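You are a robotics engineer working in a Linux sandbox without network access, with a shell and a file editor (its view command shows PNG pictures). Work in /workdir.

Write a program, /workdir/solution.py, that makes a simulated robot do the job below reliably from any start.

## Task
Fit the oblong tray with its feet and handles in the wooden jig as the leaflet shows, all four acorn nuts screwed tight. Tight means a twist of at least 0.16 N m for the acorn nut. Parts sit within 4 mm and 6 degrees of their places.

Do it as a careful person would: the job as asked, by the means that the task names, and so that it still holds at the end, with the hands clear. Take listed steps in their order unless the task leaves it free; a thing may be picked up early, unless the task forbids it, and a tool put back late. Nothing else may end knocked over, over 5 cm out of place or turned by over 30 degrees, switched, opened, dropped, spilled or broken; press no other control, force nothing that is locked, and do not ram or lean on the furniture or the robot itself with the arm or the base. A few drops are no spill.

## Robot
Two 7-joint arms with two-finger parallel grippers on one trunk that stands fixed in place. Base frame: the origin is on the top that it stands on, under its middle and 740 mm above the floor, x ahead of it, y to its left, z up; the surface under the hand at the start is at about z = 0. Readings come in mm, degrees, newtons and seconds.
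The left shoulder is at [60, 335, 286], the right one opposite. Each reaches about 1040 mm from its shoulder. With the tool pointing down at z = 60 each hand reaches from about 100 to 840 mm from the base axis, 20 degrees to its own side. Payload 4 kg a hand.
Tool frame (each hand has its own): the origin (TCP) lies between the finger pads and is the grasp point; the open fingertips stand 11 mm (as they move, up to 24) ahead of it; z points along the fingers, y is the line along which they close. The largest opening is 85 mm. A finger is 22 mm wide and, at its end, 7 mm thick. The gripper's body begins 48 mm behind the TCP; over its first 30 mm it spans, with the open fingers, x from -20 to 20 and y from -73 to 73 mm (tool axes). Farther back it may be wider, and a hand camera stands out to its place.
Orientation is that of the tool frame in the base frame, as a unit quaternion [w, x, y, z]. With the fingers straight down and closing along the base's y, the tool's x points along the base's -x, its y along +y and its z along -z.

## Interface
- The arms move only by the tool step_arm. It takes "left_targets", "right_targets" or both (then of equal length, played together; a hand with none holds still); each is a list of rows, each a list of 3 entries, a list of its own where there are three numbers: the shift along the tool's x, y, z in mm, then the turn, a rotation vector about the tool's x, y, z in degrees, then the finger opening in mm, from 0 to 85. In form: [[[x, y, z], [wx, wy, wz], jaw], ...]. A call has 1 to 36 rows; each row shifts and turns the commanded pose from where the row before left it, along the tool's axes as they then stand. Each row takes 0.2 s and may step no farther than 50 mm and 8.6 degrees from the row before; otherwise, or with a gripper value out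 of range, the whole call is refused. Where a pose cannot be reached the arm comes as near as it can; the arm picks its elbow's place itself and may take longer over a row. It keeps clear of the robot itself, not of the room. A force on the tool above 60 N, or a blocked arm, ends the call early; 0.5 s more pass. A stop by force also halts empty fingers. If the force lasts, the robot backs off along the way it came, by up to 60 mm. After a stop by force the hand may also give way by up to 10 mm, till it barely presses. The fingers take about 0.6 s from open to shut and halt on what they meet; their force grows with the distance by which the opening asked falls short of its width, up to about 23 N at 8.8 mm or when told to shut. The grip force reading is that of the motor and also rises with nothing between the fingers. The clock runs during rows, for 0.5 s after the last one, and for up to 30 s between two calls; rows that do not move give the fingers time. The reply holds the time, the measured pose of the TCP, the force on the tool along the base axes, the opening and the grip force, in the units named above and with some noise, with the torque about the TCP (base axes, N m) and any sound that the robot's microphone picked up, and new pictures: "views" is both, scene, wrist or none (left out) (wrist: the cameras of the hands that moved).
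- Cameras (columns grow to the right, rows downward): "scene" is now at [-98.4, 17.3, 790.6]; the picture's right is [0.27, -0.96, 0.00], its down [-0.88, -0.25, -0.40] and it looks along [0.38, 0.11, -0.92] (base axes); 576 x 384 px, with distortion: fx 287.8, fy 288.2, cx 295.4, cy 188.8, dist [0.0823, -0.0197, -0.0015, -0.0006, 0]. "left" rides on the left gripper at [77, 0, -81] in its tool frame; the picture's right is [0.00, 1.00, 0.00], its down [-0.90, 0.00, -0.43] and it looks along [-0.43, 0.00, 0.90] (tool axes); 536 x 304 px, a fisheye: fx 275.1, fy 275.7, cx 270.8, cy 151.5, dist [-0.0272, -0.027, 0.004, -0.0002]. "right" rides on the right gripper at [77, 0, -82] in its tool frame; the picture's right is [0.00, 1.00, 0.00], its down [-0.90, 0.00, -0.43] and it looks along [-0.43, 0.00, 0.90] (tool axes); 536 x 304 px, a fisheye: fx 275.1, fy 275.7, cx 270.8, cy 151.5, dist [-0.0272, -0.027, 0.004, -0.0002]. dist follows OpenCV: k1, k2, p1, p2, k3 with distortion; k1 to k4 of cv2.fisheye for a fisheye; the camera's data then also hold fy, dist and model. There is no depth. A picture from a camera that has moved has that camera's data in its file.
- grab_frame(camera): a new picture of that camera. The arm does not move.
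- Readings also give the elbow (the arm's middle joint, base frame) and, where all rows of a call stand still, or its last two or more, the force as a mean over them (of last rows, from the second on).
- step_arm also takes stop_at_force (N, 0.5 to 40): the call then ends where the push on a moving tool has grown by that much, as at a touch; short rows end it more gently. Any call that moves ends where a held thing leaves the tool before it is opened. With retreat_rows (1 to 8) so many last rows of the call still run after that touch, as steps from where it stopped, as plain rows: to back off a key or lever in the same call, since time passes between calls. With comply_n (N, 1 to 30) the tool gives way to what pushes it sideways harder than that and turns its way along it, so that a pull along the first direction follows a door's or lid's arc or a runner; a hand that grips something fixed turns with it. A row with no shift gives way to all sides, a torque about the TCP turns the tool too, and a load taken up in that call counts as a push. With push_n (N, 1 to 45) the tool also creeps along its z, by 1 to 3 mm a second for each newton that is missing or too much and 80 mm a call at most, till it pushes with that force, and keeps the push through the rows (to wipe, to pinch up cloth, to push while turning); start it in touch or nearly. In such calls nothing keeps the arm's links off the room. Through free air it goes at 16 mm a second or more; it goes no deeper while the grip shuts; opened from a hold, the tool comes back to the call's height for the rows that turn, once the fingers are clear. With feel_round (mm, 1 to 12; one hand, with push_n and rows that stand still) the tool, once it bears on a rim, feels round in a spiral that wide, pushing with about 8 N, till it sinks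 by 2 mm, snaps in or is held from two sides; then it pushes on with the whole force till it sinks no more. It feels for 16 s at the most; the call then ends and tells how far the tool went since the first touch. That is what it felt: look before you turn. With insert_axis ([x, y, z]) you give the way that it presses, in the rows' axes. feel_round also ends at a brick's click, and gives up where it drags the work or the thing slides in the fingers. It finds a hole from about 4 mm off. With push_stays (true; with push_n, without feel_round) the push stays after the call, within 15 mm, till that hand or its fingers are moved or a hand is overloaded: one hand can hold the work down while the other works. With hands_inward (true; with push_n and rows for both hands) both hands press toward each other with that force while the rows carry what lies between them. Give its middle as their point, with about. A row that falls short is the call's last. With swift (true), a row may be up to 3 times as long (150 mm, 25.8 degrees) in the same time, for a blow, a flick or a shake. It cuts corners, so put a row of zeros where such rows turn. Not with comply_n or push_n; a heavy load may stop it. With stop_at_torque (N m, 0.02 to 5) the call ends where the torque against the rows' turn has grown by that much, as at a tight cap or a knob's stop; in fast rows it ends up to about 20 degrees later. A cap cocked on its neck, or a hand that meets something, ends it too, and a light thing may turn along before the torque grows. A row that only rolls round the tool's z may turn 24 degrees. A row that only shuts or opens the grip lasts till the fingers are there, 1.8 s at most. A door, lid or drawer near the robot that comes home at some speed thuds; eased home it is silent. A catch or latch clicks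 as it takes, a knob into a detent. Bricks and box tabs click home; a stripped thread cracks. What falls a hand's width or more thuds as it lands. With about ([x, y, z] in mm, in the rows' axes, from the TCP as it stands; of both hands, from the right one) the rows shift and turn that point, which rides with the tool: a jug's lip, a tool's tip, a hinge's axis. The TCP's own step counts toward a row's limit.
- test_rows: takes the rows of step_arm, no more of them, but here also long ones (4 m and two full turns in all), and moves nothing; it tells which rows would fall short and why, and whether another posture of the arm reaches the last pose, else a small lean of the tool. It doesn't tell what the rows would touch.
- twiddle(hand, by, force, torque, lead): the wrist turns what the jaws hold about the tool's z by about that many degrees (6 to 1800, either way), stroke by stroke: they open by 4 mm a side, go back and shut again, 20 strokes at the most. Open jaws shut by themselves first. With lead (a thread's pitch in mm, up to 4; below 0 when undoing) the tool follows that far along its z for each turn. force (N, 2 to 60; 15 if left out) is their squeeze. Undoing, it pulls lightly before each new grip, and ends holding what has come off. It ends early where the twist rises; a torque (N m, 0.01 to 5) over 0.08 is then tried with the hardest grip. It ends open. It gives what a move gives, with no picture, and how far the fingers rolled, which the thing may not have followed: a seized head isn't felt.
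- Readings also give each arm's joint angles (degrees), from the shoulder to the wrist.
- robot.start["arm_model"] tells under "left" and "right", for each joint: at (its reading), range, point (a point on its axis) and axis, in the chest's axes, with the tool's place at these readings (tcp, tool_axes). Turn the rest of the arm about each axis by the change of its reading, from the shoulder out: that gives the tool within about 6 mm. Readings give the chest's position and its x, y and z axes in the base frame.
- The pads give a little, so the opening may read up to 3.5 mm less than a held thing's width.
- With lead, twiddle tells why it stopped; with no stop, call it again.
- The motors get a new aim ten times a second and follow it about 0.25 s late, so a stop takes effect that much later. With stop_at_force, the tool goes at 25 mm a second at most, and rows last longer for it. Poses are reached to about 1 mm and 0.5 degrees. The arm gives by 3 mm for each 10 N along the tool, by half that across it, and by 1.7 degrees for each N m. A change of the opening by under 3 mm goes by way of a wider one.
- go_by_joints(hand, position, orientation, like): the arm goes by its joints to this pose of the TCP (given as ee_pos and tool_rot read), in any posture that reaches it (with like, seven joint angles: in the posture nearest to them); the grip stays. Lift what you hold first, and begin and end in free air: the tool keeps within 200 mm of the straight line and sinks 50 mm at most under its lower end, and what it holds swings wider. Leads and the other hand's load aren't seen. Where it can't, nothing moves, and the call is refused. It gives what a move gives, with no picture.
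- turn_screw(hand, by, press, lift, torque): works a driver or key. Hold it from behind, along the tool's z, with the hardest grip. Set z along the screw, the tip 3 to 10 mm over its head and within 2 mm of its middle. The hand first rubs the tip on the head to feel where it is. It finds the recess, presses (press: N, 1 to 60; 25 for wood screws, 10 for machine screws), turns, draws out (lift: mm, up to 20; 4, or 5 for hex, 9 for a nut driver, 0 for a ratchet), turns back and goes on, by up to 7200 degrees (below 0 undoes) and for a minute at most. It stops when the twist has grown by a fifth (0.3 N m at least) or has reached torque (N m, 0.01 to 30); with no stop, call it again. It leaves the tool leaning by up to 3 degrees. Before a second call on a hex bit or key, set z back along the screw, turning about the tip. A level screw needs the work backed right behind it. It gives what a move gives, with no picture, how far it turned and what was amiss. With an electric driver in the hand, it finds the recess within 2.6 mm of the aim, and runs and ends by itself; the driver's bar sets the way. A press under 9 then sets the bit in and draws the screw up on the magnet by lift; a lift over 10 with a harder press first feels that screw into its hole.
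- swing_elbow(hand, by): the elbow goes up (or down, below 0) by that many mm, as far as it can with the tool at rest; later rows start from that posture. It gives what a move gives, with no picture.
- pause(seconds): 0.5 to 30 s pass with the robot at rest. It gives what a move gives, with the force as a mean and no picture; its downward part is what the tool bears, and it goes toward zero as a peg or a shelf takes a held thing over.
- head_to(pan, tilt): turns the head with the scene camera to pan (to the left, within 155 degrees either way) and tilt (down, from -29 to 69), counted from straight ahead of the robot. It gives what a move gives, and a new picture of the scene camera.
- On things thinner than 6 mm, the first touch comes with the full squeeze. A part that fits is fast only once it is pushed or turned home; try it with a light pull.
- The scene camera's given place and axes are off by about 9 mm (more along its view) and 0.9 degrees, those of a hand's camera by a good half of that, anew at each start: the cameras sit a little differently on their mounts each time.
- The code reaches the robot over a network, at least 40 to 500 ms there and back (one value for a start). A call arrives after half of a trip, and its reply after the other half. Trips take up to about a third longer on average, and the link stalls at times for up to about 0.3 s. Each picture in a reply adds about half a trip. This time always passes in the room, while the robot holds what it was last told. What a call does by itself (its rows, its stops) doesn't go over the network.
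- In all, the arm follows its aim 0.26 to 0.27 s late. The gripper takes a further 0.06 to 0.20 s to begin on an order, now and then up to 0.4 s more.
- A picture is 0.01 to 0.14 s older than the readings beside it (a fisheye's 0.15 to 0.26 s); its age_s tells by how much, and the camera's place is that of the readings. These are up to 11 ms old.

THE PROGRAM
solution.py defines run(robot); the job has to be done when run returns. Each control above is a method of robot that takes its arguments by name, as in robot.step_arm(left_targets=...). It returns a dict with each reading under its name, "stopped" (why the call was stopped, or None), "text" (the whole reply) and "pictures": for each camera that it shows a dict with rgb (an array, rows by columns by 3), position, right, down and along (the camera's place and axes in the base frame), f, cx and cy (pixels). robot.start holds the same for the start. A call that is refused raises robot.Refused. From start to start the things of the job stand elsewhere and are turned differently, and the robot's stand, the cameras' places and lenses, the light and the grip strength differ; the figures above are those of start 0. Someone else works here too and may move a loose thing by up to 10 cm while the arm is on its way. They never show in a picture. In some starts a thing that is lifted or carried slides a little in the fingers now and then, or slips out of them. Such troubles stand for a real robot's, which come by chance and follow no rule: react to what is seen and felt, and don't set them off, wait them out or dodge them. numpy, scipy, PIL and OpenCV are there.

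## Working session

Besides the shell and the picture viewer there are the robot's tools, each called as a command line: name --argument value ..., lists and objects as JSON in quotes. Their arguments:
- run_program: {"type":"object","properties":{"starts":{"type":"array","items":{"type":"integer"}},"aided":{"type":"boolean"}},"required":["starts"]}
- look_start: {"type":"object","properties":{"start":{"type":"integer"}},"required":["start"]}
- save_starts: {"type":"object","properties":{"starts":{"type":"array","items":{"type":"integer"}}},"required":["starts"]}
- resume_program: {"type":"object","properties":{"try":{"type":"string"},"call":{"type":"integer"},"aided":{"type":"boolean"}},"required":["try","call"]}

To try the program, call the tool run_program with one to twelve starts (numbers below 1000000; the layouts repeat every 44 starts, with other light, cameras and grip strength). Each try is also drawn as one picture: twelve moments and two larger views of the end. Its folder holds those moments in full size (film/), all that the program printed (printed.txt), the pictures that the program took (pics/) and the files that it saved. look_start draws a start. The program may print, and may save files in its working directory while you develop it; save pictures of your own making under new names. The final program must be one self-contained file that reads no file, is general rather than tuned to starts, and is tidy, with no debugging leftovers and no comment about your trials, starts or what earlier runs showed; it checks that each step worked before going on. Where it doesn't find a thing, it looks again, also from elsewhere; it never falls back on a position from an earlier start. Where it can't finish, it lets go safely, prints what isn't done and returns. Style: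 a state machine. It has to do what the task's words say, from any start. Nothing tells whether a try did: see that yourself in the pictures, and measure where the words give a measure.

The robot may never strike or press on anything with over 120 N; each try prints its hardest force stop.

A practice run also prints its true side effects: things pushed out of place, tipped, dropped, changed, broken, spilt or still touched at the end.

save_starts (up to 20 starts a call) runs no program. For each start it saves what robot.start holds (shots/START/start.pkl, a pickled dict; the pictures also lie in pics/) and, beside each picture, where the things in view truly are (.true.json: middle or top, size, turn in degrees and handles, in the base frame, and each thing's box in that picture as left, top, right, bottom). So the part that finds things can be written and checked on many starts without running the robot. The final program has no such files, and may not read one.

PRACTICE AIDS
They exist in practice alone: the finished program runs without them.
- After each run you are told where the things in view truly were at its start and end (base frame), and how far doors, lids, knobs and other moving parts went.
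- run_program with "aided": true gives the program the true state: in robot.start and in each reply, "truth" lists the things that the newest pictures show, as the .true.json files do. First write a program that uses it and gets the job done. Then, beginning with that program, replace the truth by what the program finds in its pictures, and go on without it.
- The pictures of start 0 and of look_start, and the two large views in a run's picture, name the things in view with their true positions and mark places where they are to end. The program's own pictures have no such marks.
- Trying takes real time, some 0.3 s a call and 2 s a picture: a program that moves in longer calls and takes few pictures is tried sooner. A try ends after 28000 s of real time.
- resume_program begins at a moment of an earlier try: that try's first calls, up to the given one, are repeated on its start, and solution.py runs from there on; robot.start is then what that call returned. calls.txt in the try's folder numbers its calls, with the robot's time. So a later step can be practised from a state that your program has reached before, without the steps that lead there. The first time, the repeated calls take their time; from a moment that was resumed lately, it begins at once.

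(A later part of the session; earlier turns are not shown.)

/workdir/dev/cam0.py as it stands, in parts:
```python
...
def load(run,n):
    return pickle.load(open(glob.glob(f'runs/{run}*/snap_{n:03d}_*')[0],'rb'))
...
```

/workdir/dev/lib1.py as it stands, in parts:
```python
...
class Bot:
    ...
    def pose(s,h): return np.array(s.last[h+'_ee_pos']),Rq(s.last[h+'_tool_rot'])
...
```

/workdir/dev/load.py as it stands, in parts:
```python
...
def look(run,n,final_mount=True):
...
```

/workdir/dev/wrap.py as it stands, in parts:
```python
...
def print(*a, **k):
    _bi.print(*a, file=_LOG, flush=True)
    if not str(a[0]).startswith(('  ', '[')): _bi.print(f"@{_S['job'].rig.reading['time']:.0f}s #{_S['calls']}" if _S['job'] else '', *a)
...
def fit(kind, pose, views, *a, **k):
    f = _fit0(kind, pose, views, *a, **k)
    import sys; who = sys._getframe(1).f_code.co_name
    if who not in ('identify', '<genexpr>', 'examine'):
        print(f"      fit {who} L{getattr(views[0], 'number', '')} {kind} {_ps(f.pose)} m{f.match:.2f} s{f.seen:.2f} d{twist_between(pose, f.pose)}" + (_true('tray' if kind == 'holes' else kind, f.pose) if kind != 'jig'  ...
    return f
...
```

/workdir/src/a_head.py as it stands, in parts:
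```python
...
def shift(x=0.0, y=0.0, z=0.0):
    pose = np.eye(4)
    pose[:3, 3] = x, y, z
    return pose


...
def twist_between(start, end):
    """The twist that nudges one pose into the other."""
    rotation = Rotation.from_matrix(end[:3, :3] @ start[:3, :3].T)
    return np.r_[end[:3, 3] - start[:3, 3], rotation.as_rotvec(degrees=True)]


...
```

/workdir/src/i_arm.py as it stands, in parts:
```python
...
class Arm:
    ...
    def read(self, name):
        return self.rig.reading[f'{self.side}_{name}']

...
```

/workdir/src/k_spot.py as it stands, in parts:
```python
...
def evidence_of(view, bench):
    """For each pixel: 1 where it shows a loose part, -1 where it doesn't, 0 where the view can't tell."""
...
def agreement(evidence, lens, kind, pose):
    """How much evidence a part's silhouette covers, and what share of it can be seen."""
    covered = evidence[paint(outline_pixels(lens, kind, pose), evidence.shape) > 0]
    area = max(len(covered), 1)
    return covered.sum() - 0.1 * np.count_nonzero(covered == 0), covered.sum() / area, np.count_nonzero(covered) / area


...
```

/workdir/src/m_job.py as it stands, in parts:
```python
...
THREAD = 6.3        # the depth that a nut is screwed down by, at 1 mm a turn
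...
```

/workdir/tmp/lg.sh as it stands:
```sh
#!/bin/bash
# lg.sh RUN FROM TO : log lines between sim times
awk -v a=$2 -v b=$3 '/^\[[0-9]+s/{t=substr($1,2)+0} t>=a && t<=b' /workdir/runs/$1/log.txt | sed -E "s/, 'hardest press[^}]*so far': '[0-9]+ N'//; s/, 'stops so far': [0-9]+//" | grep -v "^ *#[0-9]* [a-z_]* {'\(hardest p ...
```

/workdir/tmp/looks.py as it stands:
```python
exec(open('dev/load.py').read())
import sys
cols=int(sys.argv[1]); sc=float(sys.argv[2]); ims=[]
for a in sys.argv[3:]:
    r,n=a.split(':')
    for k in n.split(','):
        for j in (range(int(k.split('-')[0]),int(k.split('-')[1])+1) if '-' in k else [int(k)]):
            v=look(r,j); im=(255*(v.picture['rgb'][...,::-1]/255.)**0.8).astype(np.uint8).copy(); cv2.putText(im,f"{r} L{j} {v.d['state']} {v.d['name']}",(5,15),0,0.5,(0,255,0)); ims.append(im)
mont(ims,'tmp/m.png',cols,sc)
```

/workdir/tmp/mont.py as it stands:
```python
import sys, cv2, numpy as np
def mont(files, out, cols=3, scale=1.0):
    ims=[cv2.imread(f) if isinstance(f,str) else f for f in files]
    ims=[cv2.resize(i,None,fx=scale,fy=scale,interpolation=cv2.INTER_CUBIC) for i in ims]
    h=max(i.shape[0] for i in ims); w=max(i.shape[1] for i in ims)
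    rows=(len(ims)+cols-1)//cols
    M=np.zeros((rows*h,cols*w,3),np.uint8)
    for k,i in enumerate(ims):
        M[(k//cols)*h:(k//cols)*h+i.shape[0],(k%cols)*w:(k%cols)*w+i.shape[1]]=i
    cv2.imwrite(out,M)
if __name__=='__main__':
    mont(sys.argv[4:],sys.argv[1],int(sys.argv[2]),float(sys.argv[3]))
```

```bash
cd /workdir; tmp/lg.sh 031_start22 900 1000 260; echo; awk '/^\[[0-9]+s/{t=$1} /plan |HARNESS|^[a-z]/{print t,$0}' runs/031_start22/log.txt | cut -c1-170
```

```text
[902s #581 cpu48] choose
      plan handle (430.4 -385.4 0.0 y82.5 t0.0) q1.10 -> handle 1: right cost 0.5 skew 0.1 goal (280.3 152.6 46.0 y90.0 t0.0)
[902s #582 cpu48] approach
      relocate L99 handle was err[0.4 0.6 -0.7 y-0.5 T0 z0] -> (430.0 -385.4 0.0 y82.4 t0.0) err[0.0 0.6 -0.7 y-0.6 T0 z0]
[909s #586 cpu49] grasp
      fit gripped L100 handle (429.9 -385.6 0.0 y82.7 t0.0) m0.92 s0.62 d[-0.1 -0.2  0.   0.   0.   0.2] err[-0.1 0.4 -1.7 y-0.3 T2 z0]
[918s #593 cpu49] carry
[924s #595 cpu49] seat
      HELD handle  err[1.6 -0.6 9.2 y0.1 T1 z62] w 12.7 12.7
      lowered: off goal [ 0.8 -0.9 10.3 -0.   0.1  0.1] F[-0.1, 0.2, -0.9] w12.7 touch
      lowered: off goal [-0.   0.1 10.1  0.   0.1 -0.6] F[-0.3, 0.3, 0.5] w12.7 touch
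      lowered: off goal [-0.1  0.1 10.1  0.1 -0.   0.3] F[0.6, 0.4, 0.8] w12.7 touch
[948s #606 cpu49] carry
[949s #608 cpu49] seat
      HELD handle  err[0.8 0.1 8.8 y-0.1 T1 z64] w 12.7 12.7
      lowered: off goal [-0.4 -0.2 10.2  0.1 -0.  -0.1] F[1.1, -0.1, -0.9] w12.7 touch
      lowered: off goal [ 0.1 -0.2 10.2 -0.  -0.   0.3] F[0.0, -0.2, 0.9] w12.7 touch
      lowered: off goal [ 0.2  0.3 10.3 -0.1 -0.  -0.3] F[0.5, 0.1, 0.5] w12.7 touch
the handle 1 does not go in
[973s #619 cpu49] recover
[973s #619 cpu49] put_away
[977s #621 cpu49] carry
[979s #623 cpu49] set_down
      HELD handle  err[1.1 1.0 9.5 y0.1 T1 z15] w 12.7 12.7
      lowered: off goal [ 1.2  0.4 10.4  0.3 -0.1  0.1] F[0.5, 0.5, 0.2] w12.7 touch
[987s #629 cpu49] choose
[987s #629 cpu49] take_stock
[987s #629 cpu49] study
      fit at_rest L104 handle (464.7 -295.2 0.0 y135.1 t0.0) m0.59 s1.00 d[-0.2 -0.1  0.   0.   0.   0.1] err[0.7 0.8 -0.7 y0.1 T0 z0]
      examine L[104, 105] at [ 465. -296.   35.] -> handle (464.7 -295.2 0.0 y135.1 t0.0) q0.60 err[0.7 0.8 -0.7 y0.1 T0 z0]
      spot L104 
      spot L105 nut q0.00 (346 -132 46) err[16.3 72.0 45.5 y-0.0 T0 z0]

[154s       plan foot (381.7 140.7 0.0 y30.2 t0.0) q0.89 -> foot 1: right cost 0.1 skew 0.0 goal (228.3 152.6 11.0 y0.0 t0.0)
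[198s       plan foot (423.9 -51.0 0.0 y63.6 t0.0) q0.92 -> foot 2: right cost 0.1 skew 0.0 goal (332.3 152.7 11.0 y90.0 t0.0)
[262s       plan foot (234.7 -314.7 0.0 y9.8 t0.0) q1.19 -> foot 3: left cost 0.4 skew 0.0 goal (228.4 -51.4 11.0 y0.0 t0.0)
[307s       plan foot (172.2 -320.8 0.0 y-4.6 t0.0) q1.02 -> foot 4: left cost 0.3 skew 0.2 goal (332.4 -51.3 11.0 y0.0 t0.0)
[378s       plan tray (292.2 364.5 0.0 y117.0 t0.0) q1.00 -> tray: left cost 0.7 skew 0.0 goal (280.3 50.6 43.0 y90.0 t0.0)
[392s HARNESS drop tray at (290.3 67.0 115.2 y91.4 t0.3) row 22/25 width 0.0
[392s the tray has slipped out of the fingers
[420s       plan tray (289.7 66.4 58.0 y92.0 t0.3) q1.00 -> None: left cost 0.5 skew 0.0 goal (272.0 408.0 0.0 y45.0 t0.0)
[437s HARNESS drop tray at (337.2 235.8 180.8 y67.0 t0.4) row 14/35 width 0.1
[437s the tray has slipped out of the fingers
[460s       plan tray (334.6 235.5 36.2 y65.7 t15.0) q1.00 -> None: left cost 0.7 skew 0.2 goal (272.0 408.0 0.0 y90.0 t0.0)
[479s HARNESS drop tray at (281.9 394.6 73.9 y87.8 t1.1) row 13/17 width 0.0
[479s the tray has slipped out of the fingers
[508s       plan tray (280.9 395.0 0.0 y86.6 t0.0) q1.00 -> tray: left cost 0.5 skew 0.0 goal (280.3 50.6 43.0 y90.0 t0.0)
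[587s       plan nut (132.3 54.8 -1.7 y1.6 t1.0) q1.00 -> None: right cost 0.6 skew 0.0 goal (336.0 280.0 0.0 y0.0 t0.0)
[645s       plan nut (334.3 280.9 -1.7 y-7.8 t2.5) q1.00 -> None: right cost 0.1 skew 0.0 goal (336.0 280.0 0.0 y0.0 t0.0)
[718s       plan nut (337.9 280.7 -1.4 y177.3 t1.1) q1.00 -> None: right cost 0.0 skew 0.0 goal (336.0 280.0 0.0 y180.0 t0.0)
[774s       plan nut (335.7 279.1 -1.6 y169.1 t3.2) q1.00 -> None: right cost 0.1 skew 0.0 goal (336.0 280.0 0.0 y180.0 t0.0)
[840s       plan nut (336.1 280.9 -1.9 y4.9 t0.8) q1.00 -> None: right cost 0.0 skew 0.0 goal (336.0 280.0 0.0 y0.0 t0.0)
[902s       plan handle (430.4 -385.4 0.0 y82.5 t0.0) q1.10 -> handle 1: right cost 0.5 skew 0.1 goal (280.3 152.6 46.0 y90.0 t0.0)
[949s the handle 1 does not go in
[1015s       plan handle (464.7 -295.2 0.0 y135.1 t0.0) q1.00 -> handle 1: right cost 0.4 skew 0.0 goal (280.3 152.6 46.0 y-90.0 t0.0)
[1068s       plan handle (180.7 -400.1 0.0 y69.2 t0.0) q0.56 -> handle 2: right cost 1.3 skew 0.7 goal (280.4 -51.4 46.0 y90.0 t0.0)
[1136s       plan nut (335.1 281.8 0.0 y-130.6 t0.0) q1.00 -> nut 1: right cost 0.6 skew 0.2 goal (228.3 152.6 56.0 y-180.0 t0.0)
[1302s       plan nut (95.4 -83.9 0.0 y1.4 t0.0) q0.75 -> nut 2: left cost 0.7 skew 0.2 goal (332.3 152.7 56.0 y60.0 t0.0)
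[1456s       plan nut (331.1 -200.5 0.0 y-1.4 t0.0) q0.72 -> nut 3: left cost 0.6 skew 0.2 goal (228.4 -51.4 56.0 y30.0 t0.0)
[1608s       plan nut (354.2 -300.6 0.0 y0.2 t0.0) q1.10 -> nut 4: left cost 0.5 skew 0.2 goal (332.4 -51.3 56.0 y-30.0 t0.0)
[1759s the tray is fitted and its four nuts are tight
```

```bash
cd /workdir; ls runs/031_start20 | grep -v "^look\|^state"; sed -n 100,112p runs/031_start20/calls.txt | cut -c1-600; cat runs/031_start20/printed.txt | head -40
```

```text
calls.txt
film
film.png
log.txt
pics
printed.txt
solution.py
100 171.0 s step_arm
101 172.5 s pause
102 172.8 s grab_frame
103 174.3 s step_arm
104 175.8 s step_arm
105 176.2 s test_rows
106 179.1 s step_arm
107 179.5 s test_rows
108 183.1 s step_arm
109 183.4 s test_rows
110 185.4 s step_arm
111 187.7 s step_arm
112 190.0 s pause
@179s #106 the left arm was stopped on its way: stopped in row 8 (left hand): the arm was blocked; the commanded pose is now the measured one
@191s #113 HARNESS drop tray at (911.4 21.6 52.8 y0.2 t0.1) row 5/7 width 0.2
@191s #113 the tray has slipped out of the fingers
@237s #139 the foot has slipped out of the fingers
@349s #207 HARNESS drop foot at (444.6 24.4 72.4 y90.0 t0.2) row 7/8 width 0.0
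@349s #207 the foot has slipped out of the fingers
@503s #300 HARNESS drop foot at (342.9 -3.9 69.8 y56.0 t0.3) row 4/10 width 0.0
@503s #300 the foot has slipped out of the fingers
@1754s #1032 the handle has slipped out of the fingers
@2617s #1322 the tray is fitted and its four nuts are tight
@2617s #1322 END 2617s calls 1322 looks 211 cpu 103 mishaps 6
```

```bash
cd /workdir; awk '/^\[[0-9]+s/{t=$1} /plan |HARNESS|^[a-z]/{print t,$0}' runs/031_start13/log.txt | cut -c1-170; T=$(grep -n HARNESS runs/031_start13/log.txt | tail -1 | cut -d: -f1); tail -n +$((T-12)) runs/031_start13/log.txt | cut -c1-240
```

```text
[157s       plan foot (581.5 158.8 0.0 y9.6 t0.0) q0.74 -> foot 1: right cost 0.5 skew 0.2 goal (702.8 72.4 11.0 y-0.0 t0.0)
[192s       plan foot (524.5 164.8 0.0 y42.9 t0.0) q0.76 -> foot 2: right cost 0.2 skew 0.2 goal (702.8 -31.6 11.0 y-0.0 t0.0)
[226s       plan foot (229.0 25.3 0.0 y32.2 t0.0) q1.05 -> foot 3: right cost 0.4 skew 0.2 goal (498.8 72.4 11.0 y-0.0 t0.0)
[257s       plan foot (161.3 58.2 0.0 y28.0 t0.0) q1.04 -> foot 4: right cost 0.3 skew 0.2 goal (498.8 -31.6 11.0 y-0.0 t0.0)
[297s       plan nut (402.2 67.1 0.0 y-3.4 t0.0) q0.71 -> None: right cost 0.1 skew 0.0 goal (400.0 152.0 0.0 y0.0 t0.0)
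[336s       plan nut (401.1 149.6 -2.4 y87.2 t3.1) q1.00 -> None: right cost 0.0 skew 0.0 goal (400.0 152.0 0.0 y90.0 t0.0)
[393s       plan nut (399.4 151.7 -1.2 y3.0 t2.4) q1.00 -> None: left cost 0.2 skew 0.2 goal (464.0 184.0 0.0 y0.0 t0.0)
[452s       plan tray (864.4 69.5 0.0 y68.0 t0.0) q1.00 -> tray: left cost 1.4 skew 0.2 goal (600.8 20.4 43.0 y-0.0 t0.0)
[467s HARNESS drop tray at (619.0 13.6 74.6 y3.8 t0.2) row 20/21 width 2.6
[477s the tray's holes can't be lined up
[510s there is no place to set the tray down
[510s not done: tray, handle 1, handle 2, nut 1, nut 2, nut 3, nut 4
      fit shows L59 foot (498.4 73.0 11.0 y-0.3 t0.0) m0.86 s1.00 d[-0.5  0.6  0.   0.   0.  -0.3] err[0.4 1.0 -0.5 y0.7 T0 z11]
      fit shows L59 foot (498.8 -32.3 11.0 y-0.2 t0.0) m0.90 s1.00 d[-0.  -0.7  0.   0.   0.  -0.2] err[0.8 -0.3 -0.5 y0.8 T0 z11]
      spot L59 
[452s #328 cpu30] choose
      plan tray (864.4 69.5 0.0 y68.0 t0.0) q1.00 -> tray: left cost 1.4 skew 0.2 goal (600.8 20.4 43.0 y-0.0 t0.0)
[452s #329 cpu30] approach
      fit relocate L61 tray (865.8 69.2 0.0 y66.3 t0.0) m0.51 s0.63 d[ 1.4 -0.3  0.   0.   0.  -1.7] err[1.8 0.2 -0.4 y-1.7 T0 z0]
      relocate L61 tray was err[0.4 0.5 -0.4 y0.0 T0 z0] -> (864.4 69.5 0.0 y68.0 t0.0) err[0.4 0.5 -0.4 y0.0 T0 z0]
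[456s #333 cpu30] grasp
      fit relocate L62 tray (863.4 64.4 0.0 y67.3 t0.0) m0.80 s0.57 d[-1.  -5.1  0.   0.   0.  -0.8] err[-0.6 -4.6 -0.4 y-0.7 T0 z0]
      relocate L62 tray was err[0.4 0.5 -0.4 y0.0 T0 z0] -> (864.4 69.5 0.0 y68.0 t0.0) err[0.4 0.5 -0.4 y0.0 T0 z0]
[467s #340 cpu30] carry
HARNESS drop tray at (619.0 13.6 74.6 y3.8 t0.2) row 20/21 width 2.6
[477s #347 cpu30] line_up_tray
      fit line_up_tray L63 tray (599.4 12.5 57.7 y0.0 t0.8) m0.63 s0.54 d[ -0.4  -7.  -15.3   0.3   0.1  -0.2] err[0.4 1.4 -1.7 y0.0 T1 z58]
      fit line_up_tray L63 holes (600.2 11.9 58.7 y-0.1 t0.5) m0.93 s1.00 d[ 0.8 -0.6  1.  -0.3 -0.2 -0.1] err[1.1 0.8 -0.7 y-0.1 T1 z58]
      fit line_up_tray L64 tray (601.9 18.7 71.1 y-0.0 t2.2) m0.26 s0.58 d[ 1.8 -1.1 -3.2 -2.1 -0.5 -0.1] err[3.8 -2.9 13.7 y-0.0 T10 z39]
      fit line_up_tray L64 holes (599.3 23.1 70.1 y-0.3 t2.3) m0.61 s1.00 d[-2.5  4.4 -1.  -0.1  0.3 -0.3] err[1.3 1.6 12.7 y-0.3 T10 z39]
      fit line_up_tray L65 tray (589.5 17.3 84.8 y-2.8 t11.0) m0.45 s0.63 d[-10.5  -2.5  10.5   1.1 -11.2  -2.7] err[-10.7 -5.9 27.2 y-2.8 T10 z39]
      fit line_up_tray L65 holes (591.1 17.3 83.9 y-4.0 t11.5) m0.32 s1.00 d[ 1.6  0.  -0.9 -0.2 -0.5 -1.2] err[-9.3 -5.8 26.3 y-4.0 T10 z39]
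      fit line_up_tray L66 tray (598.4 24.0 57.2 y-0.6 t10.0) m0.93 s0.78 d[ -1.6   4.2 -17.   10.   -0.4  -0.7] err[0.3 -1.0 -0.3 y-0.6 T10 z39]
      fit line_up_tray L66 holes (598.8 24.5 57.8 y-0.2 t10.1) m0.82 s0.79 d[ 0.4  0.5  0.6  0.1 -0.1  0.4] err[0.8 -0.6 0.2 y-0.2 T10 z39]
      fit line_up_tray L67 tray (599.3 23.2 52.8 y-1.0 t7.0) m0.90 s0.78 d[ -1.4   2.9 -12.8   7.1   0.   -1.2] err[0.3 -0.2 -0.6 y0.0 T7 z40]
      fit line_up_tray L67 holes (599.7 23.8 53.3 y-0.5 t7.0) m0.79 s0.79 d[ 0.4  0.7  0.5 -0.  -0.1  0.5] err[0.8 0.4 -0.2 y0.5 T7 z40]
      fit line_up_tray L68 tray (599.4 23.6 53.1 y-1.0 t7.1) m0.90 s0.78 d[ -1.4   2.5 -12.    6.9  -0.1  -0.9] err[0.4 -0.8 -0.4 y0.0 T7 z40]
      fit line_up_tray L68 holes (599.8 24.2 53.8 y-0.6 t7.0) m0.85 s0.79 d[ 0.4  0.6  0.7 -0.1  0.   0.4] err[0.8 -0.2 0.3 y0.4 T7 z40]
      fit line_up_tray L69 tray (599.5 23.1 53.3 y-1.1 t7.1) m0.93 s0.78 d[ -1.5   2.4 -11.9   6.8  -0.1  -1.1] err[0.5 -0.4 -0.2 y-0.1 T7 z41]
      fit line_up_tray L69 holes (599.9 23.6 53.8 y-0.7 t7.1) m0.79 s0.79 d[ 0.4  0.5  0.5 -0.1  0.   0.4] err[0.9 0.1 0.3 y0.3 T7 z41]
      fit line_up_tray L70 tray (600.1 22.6 52.7 y-0.9 t7.0) m0.94 s0.78 d[ -1.    2.8 -13.2   7.4  -0.2  -0.9] err[0.1 0.2 -0.8 y-0.9 T7 z40]
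      fit line_up_tray L70 holes (600.5 23.1 53.0 y-0.6 t7.1) m0.73 s0.79 d[ 0.4  0.5  0.3  0.1 -0.2  0.3] err[0.4 0.7 -0.5 y-0.6 T7 z40]
the tray's holes can't be lined up
[510s #375 cpu31] recover
[510s #375 cpu31] put_away
there is no place to set the tray down
      lowered: off goal [-1.  -0.4  1.7 -0.6 -0.  -0.1] F[-1.0, -0.2, -0.9] w4.5 touch
      swing {'hand': 'left', 'by': 48.41045823550229} now off 28.0
not done: tray, handle 1, handle 2, nut 1, nut 2, nut 3, nut 4
END 525s calls 383 looks 71 cpu 31 mishaps 1
```

```bash
cd /workdir; cat tmp/d1.py; ls runs/031_start13/state_037*; awk '/^\[[0-9]+s/{t=$1} /plan |HARNESS|^[a-z]/{print t,$0}' runs/031_start17/log.txt | cut -c1-170; tmp/lg.sh 031_start17 1300 1560 220
```

```text
exec(open('dev/load.py').read())
import glob
class FakeRobot:
    class Refused(Exception): pass
def restore(f):
    k=state(f); r=FakeRobot(); r.start={**k['reading'],'pictures':{}}; r.test_rows=lambda **a:{}
    job=Job(r); job.bench,job.rig.cameras,job.stage=k['bench'],k['cameras'],k['stage']; job.motion=Motion(job.rig,job.bench); job.motion.looks=k['looks']
    for a,v in zip(job.rig.arms,k['arms']): vars(a).update(v)
    if k['task']: job.task=Task(**{**k['task'],'arm':k['task']['arm'] and job.rig.arms[SIDES.index(k['task']['arm'])]})
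    job.motion.rest=lambda arm:None
    return job
runs/031_start13/state_0375_put_away.pkl
runs/031_start13/state_0375_recover.pkl
[307s       plan foot (291.4 -296.6 0.0 y14.0 t0.0) q0.87 -> foot 1: left cost 0.5 skew 0.2 goal (228.0 52.9 11.0 y90.0 t0.0)
[352s       plan foot (151.3 -311.4 0.0 y22.5 t0.0) q0.86 -> foot 2: left cost 0.8 skew 0.6 goal (332.0 52.9 11.0 y-0.0 t0.0)
[392s       plan foot (203.8 -414.1 0.0 y71.6 t0.0) q0.83 -> foot 3: left cost 0.8 skew 0.2 goal (228.0 -151.1 11.0 y-0.0 t0.0)
[432s       plan foot (332.2 -491.1 0.0 y-5.6 t0.0) q0.91 -> foot 4: right cost 0.6 skew 0.2 goal (332.0 -151.1 11.0 y-0.0 t0.0)
[489s       plan handle (380.6 -181.0 0.0 y135.9 t0.0) q1.04 -> None: right cost 0.4 skew 0.1 goal (528.0 -328.0 0.0 y90.0 t0.0)
[536s       plan tray (287.8 229.8 0.0 y11.9 t0.0) q1.00 -> tray: left cost 1.5 skew 0.2 goal (280.0 -49.1 43.0 y-90.0 t0.0)
[610s       plan handle (528.1 -327.7 0.0 y90.4 t0.0) q1.00 -> handle 1: right cost 0.4 skew 0.0 goal (280.0 52.9 46.0 y90.0 t0.0)
[648s       plan handle (312.0 -576.3 0.0 y106.2 t0.0) q0.76 -> handle 2: right cost 0.4 skew 0.1 goal (280.0 -151.1 46.0 y90.0 t0.0)
[697s       plan nut (193.8 -258.9 0.0 y-1.4 t0.0) q0.81 -> nut 1: left cost 0.8 skew 0.2 goal (228.0 52.9 56.0 y-0.0 t0.0)
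[722s HARNESS drop nut at (235.0 13.4 114.9 y0.3 t0.0) row 10/12 width 0.0
[722s the nut has slipped out of the fingers
[823s       plan nut (233.8 14.0 44.6 y-92.3 t4.1) q1.00 -> None: right cost 0.4 skew 0.0 goal (400.0 152.0 0.0 y-135.0 t0.0)
[877s       plan nut (399.1 151.7 -1.8 y-138.2 t3.1) q1.00 -> None: left cost 0.4 skew 0.2 goal (400.0 152.0 0.0 y-135.0 t0.0)
[938s       plan nut (399.8 152.1 -1.3 y-0.8 t3.9) q1.00 -> None: right cost 0.0 skew 0.0 goal (400.0 152.0 0.0 y0.0 t0.0)
[993s       plan nut (400.8 151.4 0.0 y0.4 t0.0) q1.00 -> nut 1: left cost 0.9 skew 0.2 goal (228.0 52.9 56.0 y90.0 t0.0)
[1145s       plan nut (340.5 -297.5 0.0 y-4.7 t0.0) q0.73 -> nut 2: left cost 0.6 skew 0.2 goal (332.0 52.9 56.0 y-0.0 t0.0)
[1297s       plan nut (319.2 -399.2 0.0 y1.9 t0.0) q0.98 -> nut 3: left cost 1.0 skew 0.6 goal (228.0 -151.1 56.0 y60.0 t0.0)
[1314s HARNESS drop nut at (258.8 -212.1 114.8 y45.5 t0.4) row 9/12 width 0.1
[1314s the nut has slipped out of the fingers
[1345s       plan nut (258.1 -212.9 0.0 y1.3 t0.0) q1.00 -> nut 3: left cost 1.3 skew 0.6 goal (228.0 -151.1 56.0 y-60.0 t0.0)
[1363s HARNESS drop nut at (228.4 -152.2 114.3 y-60.1 t0.4) row 12/13 width 0.4
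[1363s the nut has slipped out of the fingers
[3603s not to be found: a nut
[3603s not done: nut 3, nut 4
[1303s #719 cpu59] grasp
      fit gripped L122 nut (320.7 -399.7 0.0 y2.3 t0.0) m0.94 s0.62 d[0.7 0.3 0.  0.  0.  0.4] err[0.7 -0.7 -0.5 y0.0 T0 z0]
[1314s #726 cpu59] carry
      #729 step_arm {'heard': 'thud'}
HARNESS drop nut at (258.8 -212.1 114.8 y45.5 t0.4) row 9/12 width 0.1
the nut has slipped out of the fingers
[1321s #731 cpu59] recover
[1321s #731 cpu59] choose
[1321s #731 cpu59] take_stock
[1321s #731 cpu59] study
      examine L[123, 124] at [ 259. -213.   14.] -> NONE
      fit at_rest L123 nut (258.1 -212.9 0.0 y1.3 t0.0) m0.72 s1.00 d[-0.3 -0.2  0.   0.   0.  -0.6] err[0.1 0.1 -0.5 y0.0 T0 z0]
      examine L[123, 124, 125] at [ 259. -213.   14.] -> nut (258.1 -212.9 0.0 y1.3 t0.0) q0.78 err[0.1 0.1 -0.5 y0.0 T0 z0]
      spot L123 nut q0.00 (436 72 0) err[103.6 19.7 -49.5 y-0.0 T0 z50]
      spot L124 
      spot L125 nut q0.00 (133 85 0) err[-95.0 32.5 -49.5 y-0.0 T0 z50]
[1345s #745 cpu61] take_stock
      stock nut (183.7 -533.6 0.0 y6.8 t0.0) q0.74 sure
      stock nut (258.1 -212.9 0.0 y1.3 t0.0) q1.00 sure
      stock nut (435.6 71.7 0.0 y0.0 t0.0) q0.00 
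      stock nut (133.0 84.5 0.0 y0.0 t0.0) q0.00 
[1345s #745 cpu61] choose
[1345s #745 cpu61] inspect
[1345s #745 cpu61] choose
      plan nut (258.1 -212.9 0.0 y1.3 t0.0) q1.00 -> nut 3: left cost 1.3 skew 0.6 goal (228.0 -151.1 56.0 y-60.0 t0.0)
[1348s #747 cpu62] approach
      relocate L126 nut was err[0.1 0.1 -0.5 y0.0 T0 z0] -> (258.1 -213.3 0.0 y1.3 t0.0) err[0.1 -0.3 -0.5 y0.0 T0 z0]
[1353s #751 cpu62] grasp
      fit gripped L127 nut (258.4 -214.0 0.0 y1.5 t0.0) m0.96 s0.58 d[ 0.4 -0.7  0.   0.   0.   0.2] err[0.4 -0.0 -0.5 y0.0 T0 z0]
[1363s #758 cpu62] carry
HARNESS drop nut at (228.4 -152.2 114.3 y-60.1 t0.4) row 12/13 width 0.4
the nut has slipped out of the fingers
[1370s #763 cpu62] recover
[1370s #763 cpu62] choose
[1370s #763 cpu62] take_stock
[1370s #763 cpu62] study
      examine L[128, 129] at [ 228. -152.   60.] -> NONE
      examine L[128, 129, 130] at [ 228. -152.   60.] -> NONE
      spot L128 
      spot L129 nut q0.00 (253 -198 0) err[25.4 -45.7 -55.5 y0.0 T0 z56]
      spot L130 nut q0.00 (181 -193 0) err[-46.9 -41.3 -55.5 y0.0 T0 z56] | nut q0.00 (162 92 0) err[-66.3 40.4 -49.5 y-0.0 T0 z50] | nut q0.00 (152 45 0) err[-76.3 -6.6 -49.5 y-0.0 T0 z50]
[1392s #778 cpu64] take_stock
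[1392s #778 cpu64] study
      examine L[131, 132] at [ 181. -193.   14.] -> NONE
      examine L[131, 132, 133] at [ 181. -193.   14.] -> NONE
      spot L131 nut q0.33 (238 -157 46) err[9.5 -5.3 -9.5 y0.0 T0 z56]
      spot L132 
      spot L133 nut q0.00 (195 -190 0) err[-33.0 -38.0 -55.5 y0.0 T0 z56] | nut q0.00 (165 64 0) err[-63.1 12.4 -49.5 y-0.0 T0 z50] | nut q0.00 (208 -185 0) err[-19.6 -33.2 -55.5 y0.0 T0 z56] | nut q0.00 (219 -152 46) er
[1420s #792 cpu65] take_stock
[1420s #792 cpu65] study
      examine L[134, 135] at [ 238. -157.   60.] -> NONE
      examine L[134, 135, 136] at [ 238. -157.   60.] -> NONE
      spot L134 
      spot L135 nut q0.25 (225 -145 46) err[-2.9 7.0 -9.5 y0.0 T0 z56]
      spot L136 nut q0.00 (249 -196 0) err[21.5 -44.4 -55.5 y0.0 T0 z56]
[1447s #808 cpu67] take_stock
[1447s #808 cpu67] study
      examine L[137, 138] at [ 225. -145.   60.] -> NONE
      examine L[137, 138, 139] at [ 225. -145.   60.] -> NONE
      spot L137 nut q0.00 (183 -151 46) err[-45.3 1.4 -9.5 y0.0 T0 z56]
      spot L138 nut q0.00 (165 92 0) err[-63.2 39.8 -49.5 y-0.0 T0 z50] | nut q0.00 (194 -204 0) err[-34.1 -52.3 -55.5 y0.0 T0 z56] | nut q0.00 (154 44 0) err[-74.1 -8.3 -49.5 y-0.0 T0 z50]
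      spot L139 nut q0.00 (225 -142 46) err[-3.2 10.4 -9.5 y0.0 T0 z56]
[1476s #823 cpu69] take_stock
[1476s #823 cpu69] study
      examine L[140, 141] at [165.  92.  14.] -> NONE
      examine L[140, 141, 142] at [165.  92.  14.] -> NONE
      spot L140 
      spot L141 nut q0.00 (191 94 46) err[-36.9 41.9 -3.5 y-0.0 T0 z50]
      spot L142 
[1500s #838 cpu69] take_stock
      spot L143 
      spot L144 
      spot L145 
      spot L146 
      spot L147 
      spot L148 
[1530s #859 cpu73] take_stock
      spot L149 nut q0.00 (258 -208 0) err[30.2 -55.6 -55.5 y0.0 T0 z56]
[1538s #864 cpu73] take_stock
[1538s #864 cpu73] study
      examine L[150, 151] at [ 258. -208.   14.] -> NONE
      examine L[150, 151, 152] at [ 258. -208.   14.] -> NONE
      spot L150 nut q0.00 (190 -177 0) err[-38.0 -24.8 -55.5 y0.0 T0 z56]
      spot L151 
      spot L152 nut q0.36 (218 -132 46) err[-9.9 19.9 -9.5 y0.0 T0 z56] | nut q0.00 (333 -213 46) err[105.3 -60.9 -9.5 y0.0 T0 z56] | nut q0.00 (264 -214 46) err[35.9 -62.0 -9.5 y0.0 T0 z56]
[1558s #877 cpu74] take_stock
[1558s #877 cpu74] study
      examine L[153, 154] at [ 218. -132.   60.] -> nut (228.1 -153.7 54.4 y91.1 t11.0) q0.61 err[0.6 1.0 -1.4 y-0.0 T0 z56]
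      examine L[153, 154, 155] at [ 218. -132.   60.] -> NONE
      spot L153 nut-lying q0.29 (245 -199 12) err[29.8 -53.6 -58.1 y-0.0 T0 z56]
      spot L154 nut q0.43 (224 -161 46) err[-3.9 -8.6 -9.5 y-0.0 T0 z56] | nut q0.00 (149 -198 0) err[-78.6 -45.7 -55.5 y0.0 T0 z56] | nut q0.00 (143 -162 0) err[-85.0 -10.1 -55.5 y0.0 T0 z56]
      spot L155 nut q0.00 (159 -161 0) err[-69.4 -9.0 -55.5 y0.0 T0 z56]
```

```bash
cd /workdir; python3 tmp/looks.py 3 1 031_start17:128-136
```

```text
(no output)
```

View /workdir/tmp/m.png

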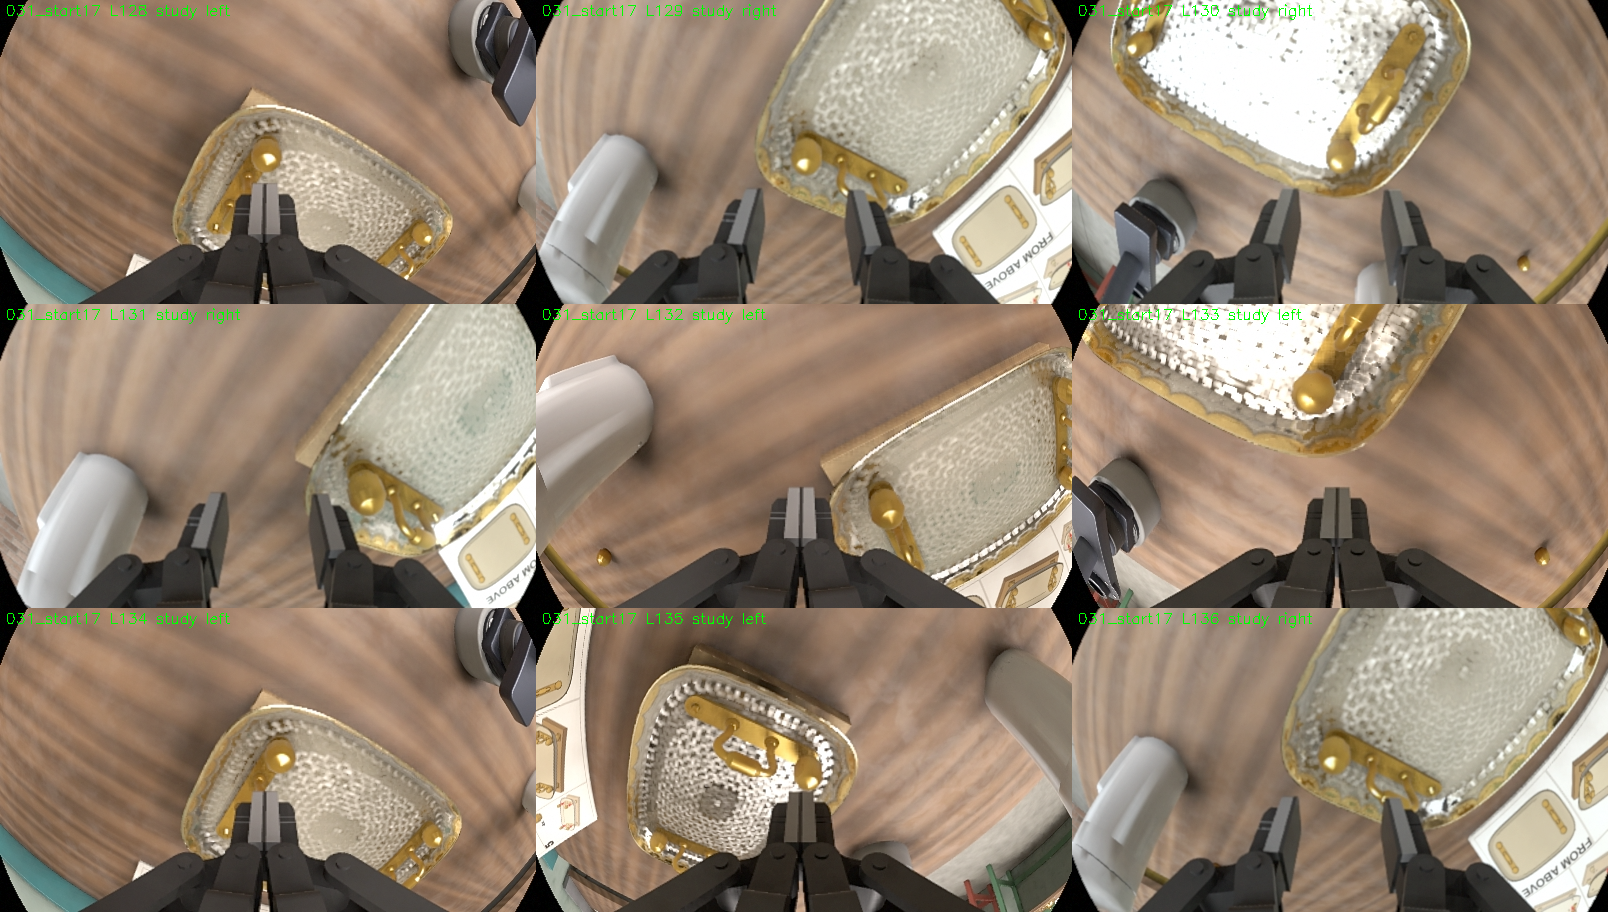

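```bash
cd /workdir; cat > tmp/n1.py <<'EOF'
exec(open('dev/load.py').read())
for n in range(128,140):
    v=look('031_start17',n); b=v.bench; out=[]
    for k in (9,10):
        s=b.slots[k]; P=s.pose@shift(z=THREAD)
        f=fit('nut',P,[v],(2,2,2,2,2,0),(4,3,2,1.5))
        ev=evidence_of(v,b)
        out.append(f"slot{k} m{f.match:.2f} s{f.seen:.2f} snug{f.snug:.2f} d{twist_between(P,f.pose).round(1)} ag{np.round(agreement(ev,v.lens,'nut',f.pose),2)}")
    print(n,' | '.join(out))
EOF
python3 tmp/n1.py
```

```text
128 slot9 m0.59 s1.00 snug0.50 d[-0.8 -0.4 -0.5  0.3  0.1 -0. ] ag[-81.36  -0.     0.1 ] | slot10 m0.44 s0.21 snug0.39 d[ 0.2 -0.8  0.  -0.1 -0.  -0. ] ag[-60.5   0.    0. ]
129 slot9 m0.61 s1.00 snug0.43 d[ 0.3  0.7 -0.8  0.2  0.1 -0. ] ag[-10.68   0.05   0.38] | slot10 m0.16 s1.00 snug0.12 d[ 0.6 -2.   2.6  0.1  0.  -0. ] ag[-328.82   -0.43    0.48]
130 slot9 m0.62 s1.00 snug0.43 d[-0.  -0.1 -1.8  0.2  0.6 -0. ] ag[-183.74   -0.13    0.34] | slot10 m0.24 s1.00 snug0.21 d[-2.6  1.8 -0.6  0.2  0.1 -0. ] ag[-175.14   -0.08    0.11]
131 slot9 m0.72 s1.00 snug0.60 d[-0.1  0.7 -1.  -0.   0.1 -0. ] ag[111.28   0.14   0.38] | slot10 m0.00 s0.85 snug0.00 d[0. 0. 0. 0. 0. 0.] ag[-71.3   0.    0. ]
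132 slot9 m0.59 s1.00 snug0.49 d[-0.9  0.2 -0.7 -0.1  0.1  0. ] ag[-130.33   -0.01    0.01] | slot10 m0.00 s0.00 snug0.00 d[0. 0. 0. 0. 0. 0.] ag[-64.7   0.    0. ]
133 slot9 m0.83 s1.00 snug0.61 d[ 0.2 -0.  -2.1 -0.5  0.8  0. ] ag[-118.61   -0.      0.26] | slot10 m0.00 s0.00 snug0.00 d[0. 0. 0. 0. 0. 0.] ag[0. 0. 0.]
134 slot9 m0.53 s1.00 snug0.38 d[-0.6 -0.6 -0.2  0.   0.1 -0. ] ag[-63.24   0.02   0.12] | slot10 m0.11 s0.21 snug0.12 d[-0.1 -0.1 -0.1 -0.   0.  -0. ] ag[-65.09  -0.     0.  ]
135 slot9 m0.74 s0.76 snug0.50 d[ 0.4  0.2 -1.   0.1 -0.1 -0. ] ag[105.9    0.18   0.42] | slot10 m0.04 s1.00 snug0.03 d[-0.6 -0.6 -0.4 -0.   0.  -0. ] ag[-313.06   -0.27    0.34]
136 slot9 m0.51 s1.00 snug0.33 d[ 0.3  1.1 -0.7  0.   0.1 -0. ] ag[24.96  0.09  0.35] | slot10 m0.17 s1.00 snug0.16 d[ 1.7 -1.2  3.   0.   0.1 -0. ] ag[-377.06   -0.47    0.52]
137 slot9 m0.73 s0.87 snug0.59 d[-0.1  0.2 -0.4 -0.   0.  -0. ] ag[-111.12   -0.02    0.03] | slot10 m0.00 s0.00 snug0.00 d[0. 0. 0. 0. 0. 0.] ag[-50.4   0.    0. ]
138 slot9 m0.78 s1.00 snug0.57 d[ 0.6  0.  -1.6 -0.5  0.1 -0. ] ag[-136.14   -0.09    0.3 ] | slot10 m0.25 s1.00 snug0.16 d[-3.5  2.6 -0.8  0.4 -0.2  0. ] ag[-115.56   -0.03    0.03]
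139 slot9 m0.77 s1.00 snug0.57 d[ 0.5  0.1 -0.5 -0.2 -0.3  0. ] ag[49.22  0.11  0.46] | slot10 m0.24 s1.00 snug0.17 d[-2.7 -4.  -2.6 -0.5  0.3 -0. ] ag[-249.98   -0.18    0.22]
```

```bash
cd /workdir; cat src/d_view.py | sed -n 60,170p; cat src/b_shapes.py
```

```text
def table_colour(picture):
    """The colour of the table's wood: the reddest of the common colours in front of the robot."""
    colours = cv2.blur(picture['rgb'].astype(np.float32), (3, 3))[::3, ::3] + 1
    rows, columns = np.indices(colours.shape[:2]) * 3
    ground = Lens(picture).on_level(np.stack([columns, rows], -1), 0)
    hues = colours[..., 1:] / colours[..., :2]
    brown = (np.all((hues > 0.6) & (hues < 0.92), -1) & (colours[..., 0] > 45)
             & np.all(np.abs(ground[..., :2] - (350, 0)) < 480, -1))
    if np.count_nonzero(brown) < 100:
        return TABLE_WOOD
    colours, hues = colours[brown], hues[brown]
    near = hues[:, 0] < np.percentile(hues[:, 0], 15) + 0.05
    for _ in range(6):
        near = np.all(np.abs(hues - np.median(hues[near], 0)) < 0.05, 1)
    return colours[near].mean(0)


class View:
    """A picture, with its colours judged against the table's and with the robot masked out."""

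    def __init__(self, picture, camera, balls, blocks):
        self.picture, self.camera = picture, camera
        self.smooth = cv2.GaussianBlur((picture['rgb'] * (TABLE_WOOD / camera.wood)).astype(np.float32), (0, 0), 0.6)
        self.contrasts = {}
        self.refocus()
        lens = self.lens
        hidden = np.zeros(self.smooth.shape[:2], np.uint8)
        if lens.fisheye:
            hidden[:] = 1
            cv2.circle(hidden, tuple(int(c) for c in lens.centre), int(0.97 * lens.focal[0]), 0, -1)
        sight = unit(balls[:, :3] - place(lens.pose))
        across = unit(np.cross(sight, (0.1, 0.2, 1.0)))
        angles = np.linspace(0, 2 * np.pi, 12, endpoint=False)[:, None]
        rims = balls[:, None, :3] + balls[:, None, 3:] * (across[:, None] * np.cos(angles)
                                                          + np.cross(sight, across)[:, None] * np.sin(angles))
        for points in list(rims[sight @ lens.pose[:3, 2] > 0.35]) + blocks:
            cv2.fillConvexPoly(hidden, cv2.convexHull(np.round(lens.project(points)).astype(np.int32)), 1)
        self.clear = cv2.dilate(hidden, np.ones((3, 3), np.uint8)) == 0
        self.clear[[0, 1, -2, -1]] = self.clear[:, [0, 1, -2, -1]] = False

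    def refocus(self):
        self.lens = Lens(self.picture, self.camera.mount)

    @cached_property
    def tones(self):
        """How much greener, bluer and lighter than the table each pixel is, as logarithms."""
        logs = np.log((self.smooth + 4) / (TABLE_WOOD + 4).astype(np.float32))
        return logs[..., 1] - logs[..., 0], logs[..., 2] - logs[..., 1], logs[..., 1]

    def likeness(self, stuff):
        """From 0 to 1 for each pixel: how much it looks like that stuff."""
        green, blue, light = self.tones
        if stuff == 'wood':
            return ramp(np.abs(green), 0.12, 0.07) * ramp(np.abs(blue), 0.16, 0.09)
        if stuff == 'pine':
            return ramp(green, 0.14, 0.09) * ramp(blue, -0.05, -0.11) * ramp(blue, -0.4, -0.3) * ramp(light, -0.1, 0.15)
        if stuff == 'steel':
            return ramp(green, 0.07, 0.13)
        if stuff == 'paper':
            return ramp(green, 0.08, 0.15) * ramp(light, 0.1, 0.45)
        if stuff == 'glare':
            return ramp(green, 0.06, 0.14) * ramp(light, 0.3, 0.5)
        if stuff == 'speck':
            return ramp(np.hypot(np.maximum(green, 0), np.minimum(blue, 0)), 0.1, 0.26)
        if stuff == 'bare brass':
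            return ramp(blue, -0.38, -0.58)
        return ramp(blue, -0.22, -0.46)     # brass

    def share_round(self, image, size):
        """The image's mean over the clear pixels in a square round each pixel."""
        clear = self.clear.astype(np.float32)
        return cv2.blur(image * clear, (size, size)) / (cv2.blur(clear, (size, size)) + 0.01)

    @cached_property
    def washed_out(self):
        return (self.picture['rgb'].min(-1) > 235).astype(np.float32)

    def contrast(self, kind):
        """An image that is higher on that kind of thing than around it."""
        group = kind if kind in ('jig', 'tray', 'holes', 'leaflet') else 'part'
        if group not in self.contrasts:
            green, blue, light = self.tones
            if group == 'jig':
                image = self.smooth.mean(-1) / 80 * (1 - self.likeness('steel'))
            elif group == 'tray':
                image = np.maximum(ramp(green - blue, 0.08, 0.25), self.likeness('steel'))
            elif group == 'holes':
                image = ramp(green, 0.03, 0.2) + 0.6 * light
            elif group == 'leaflet':
                image = self.likeness('paper')
            else:
                off_tray = ramp(self.share_round(self.likeness('steel'), int(self.lens.focal[0] / 3)), 0.4, 0.25)
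                image = np.maximum(self.likeness('brass'), self.likeness('glare') * off_tray)
            self.contrasts[group] = image
        return self.contrasts[group]

    def sharpness(self, point):
        """Pixels for each mm at that point."""
        return self.lens.focal[0] / np.linalg.norm(point - place(self.lens.pose))

    def sample(self, image, points):
        """The image at the points' pixels; 0 where they aren't to be seen."""
        pixels = self.lens.project(points).astype(np.float32)
        return cv2.remap((image * self.clear).astype(np.float32), pixels[..., 0], pixels[..., 1], cv2.INTER_LINEAR)


@dataclass
class Camera:
    wood: np.ndarray
    mount: np.ndarray = field(default_factory=lambda: np.zeros(6))


# ---------------------------------------------------------------- the things of the job

def lathe(profile, count=24):
    """Points on a solid of revolution about z, from its (radius, height) profile."""
    angles = np.linspace(0, 2 * np.pi, count, endpoint=False)
    return np.array([(r * np.cos(a), r * np.sin(a), z) for r, z in profile for a in angles])


def box(xs, ys, zs):
    return np.array(list(itertools.product(xs, ys, zs)), float)


def oval(half_length, half_width, z, count=96):
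    """The tray's outline, a superellipse."""
    angles = np.linspace(0, 2 * np.pi, count, endpoint=False)
    cos, sin = np.cos(angles), np.sin(angles)
    radius = (cos ** 4 + sin ** 4) ** -0.25
    return np.c_[half_length * radius * cos, half_width * radius * sin, np.full(count, float(z))]


def rod(start, end, radius):
    ball = lathe([(radius * np.cos(a), radius * np.sin(a)) for a in np.radians([-70, -35, 0, 35, 70])], 10)
    return np.vstack([ball + start, ball + end])


SHEET = shift(0, -27, 132.5) @ turn(x=-27.5)    # the middle of the leaflet's printed side, which leans back
SHEET_HALF = vec(210, 149.4)


def sheet_points(xs, heights):
    return carry(SHEET, box(xs, (0,), (vec(*heights) / SHEET[2, 3] - 1) * SHEET_HALF[1]))


JIG_HALF = (135.0, 80.0)
JIG_TOP = 18.0
JIG_EDGE = 16.4     # where the bevelled edges show
POCKET_HALF = 12.0
POCKET_FLOOR = 11.0
STUD_X, STUD_Y = 102.0, 52.0
STUDS = [(i * STUD_X, j * STUD_Y) for i in (1, -1) for j in (1, -1)]

# Each shape is a list of convex pieces, with the origin in the middle of its underside.
SHAPES = {
    'foot': [box((-10.9, 10.9), (-10.9, 10.9), (0, 7.3)),
             lathe([(8, 7), (11.2, 10.5), (11.4, 19), (9.6, 22.5), (6.5, 24.5)]),
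             lathe([(6.5, 25), (11.1, 29), (11.1, 31)]),
             lathe([(2.55, 31), (2.55, 46), (1.7, 47)], 12)],
    'nut': [lathe([(8.2, 0), (11.7, 7), (11.8, 17), (10.1, 21.5), (7.1, 25.5), (1.5, 29)])],
    'handle': [np.vstack([lathe([(10, 0), (10, 3)]) + (0, side * STUD_Y, 0) for side in (1, -1)]),
               lathe([(5.8, -10), (5.8, 10)])[:, [0, 2, 1]] + (0, 0, 44.5)]
              + [rod((0, side * y0, z0), (0, side * y1, z1), radius)
                 for side in (1, -1)
                 for y0, z0, y1, z1, radius in ((17, 3, 17, 5, 5), (17, 5, 21, 32, 3), (21, 32, 17, 42, 3.5),
                                                (17, 42, 10, 44.5, 4))],
    'tray': [np.vstack([oval(149.1, 99.6, 23.2), oval(136, 87, 0)])],
    'holes': [box((-STUD_X, STUD_X), (-STUD_Y, STUD_Y), (1.5,))],
    'leaflet': [np.vstack([sheet_points((-210, 210), (0, 265)), box((-210, 210), (96,), (0,))])],
    'jig': [box((-JIG_HALF[0], JIG_HALF[0]), (-JIG_HALF[1], JIG_HALF[1]), (0, JIG_TOP))],
}


@lru_cache(maxsize=None)
def middle(kind):
    points = np.vstack(SHAPES[kind])
    return (points.min(0) + points.max(0)) / 2


def underside(kind, pose):
    """The height of a thing's lowest point."""
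    return carry(pose, np.vstack(SHAPES[kind]))[:, 2].min()
```

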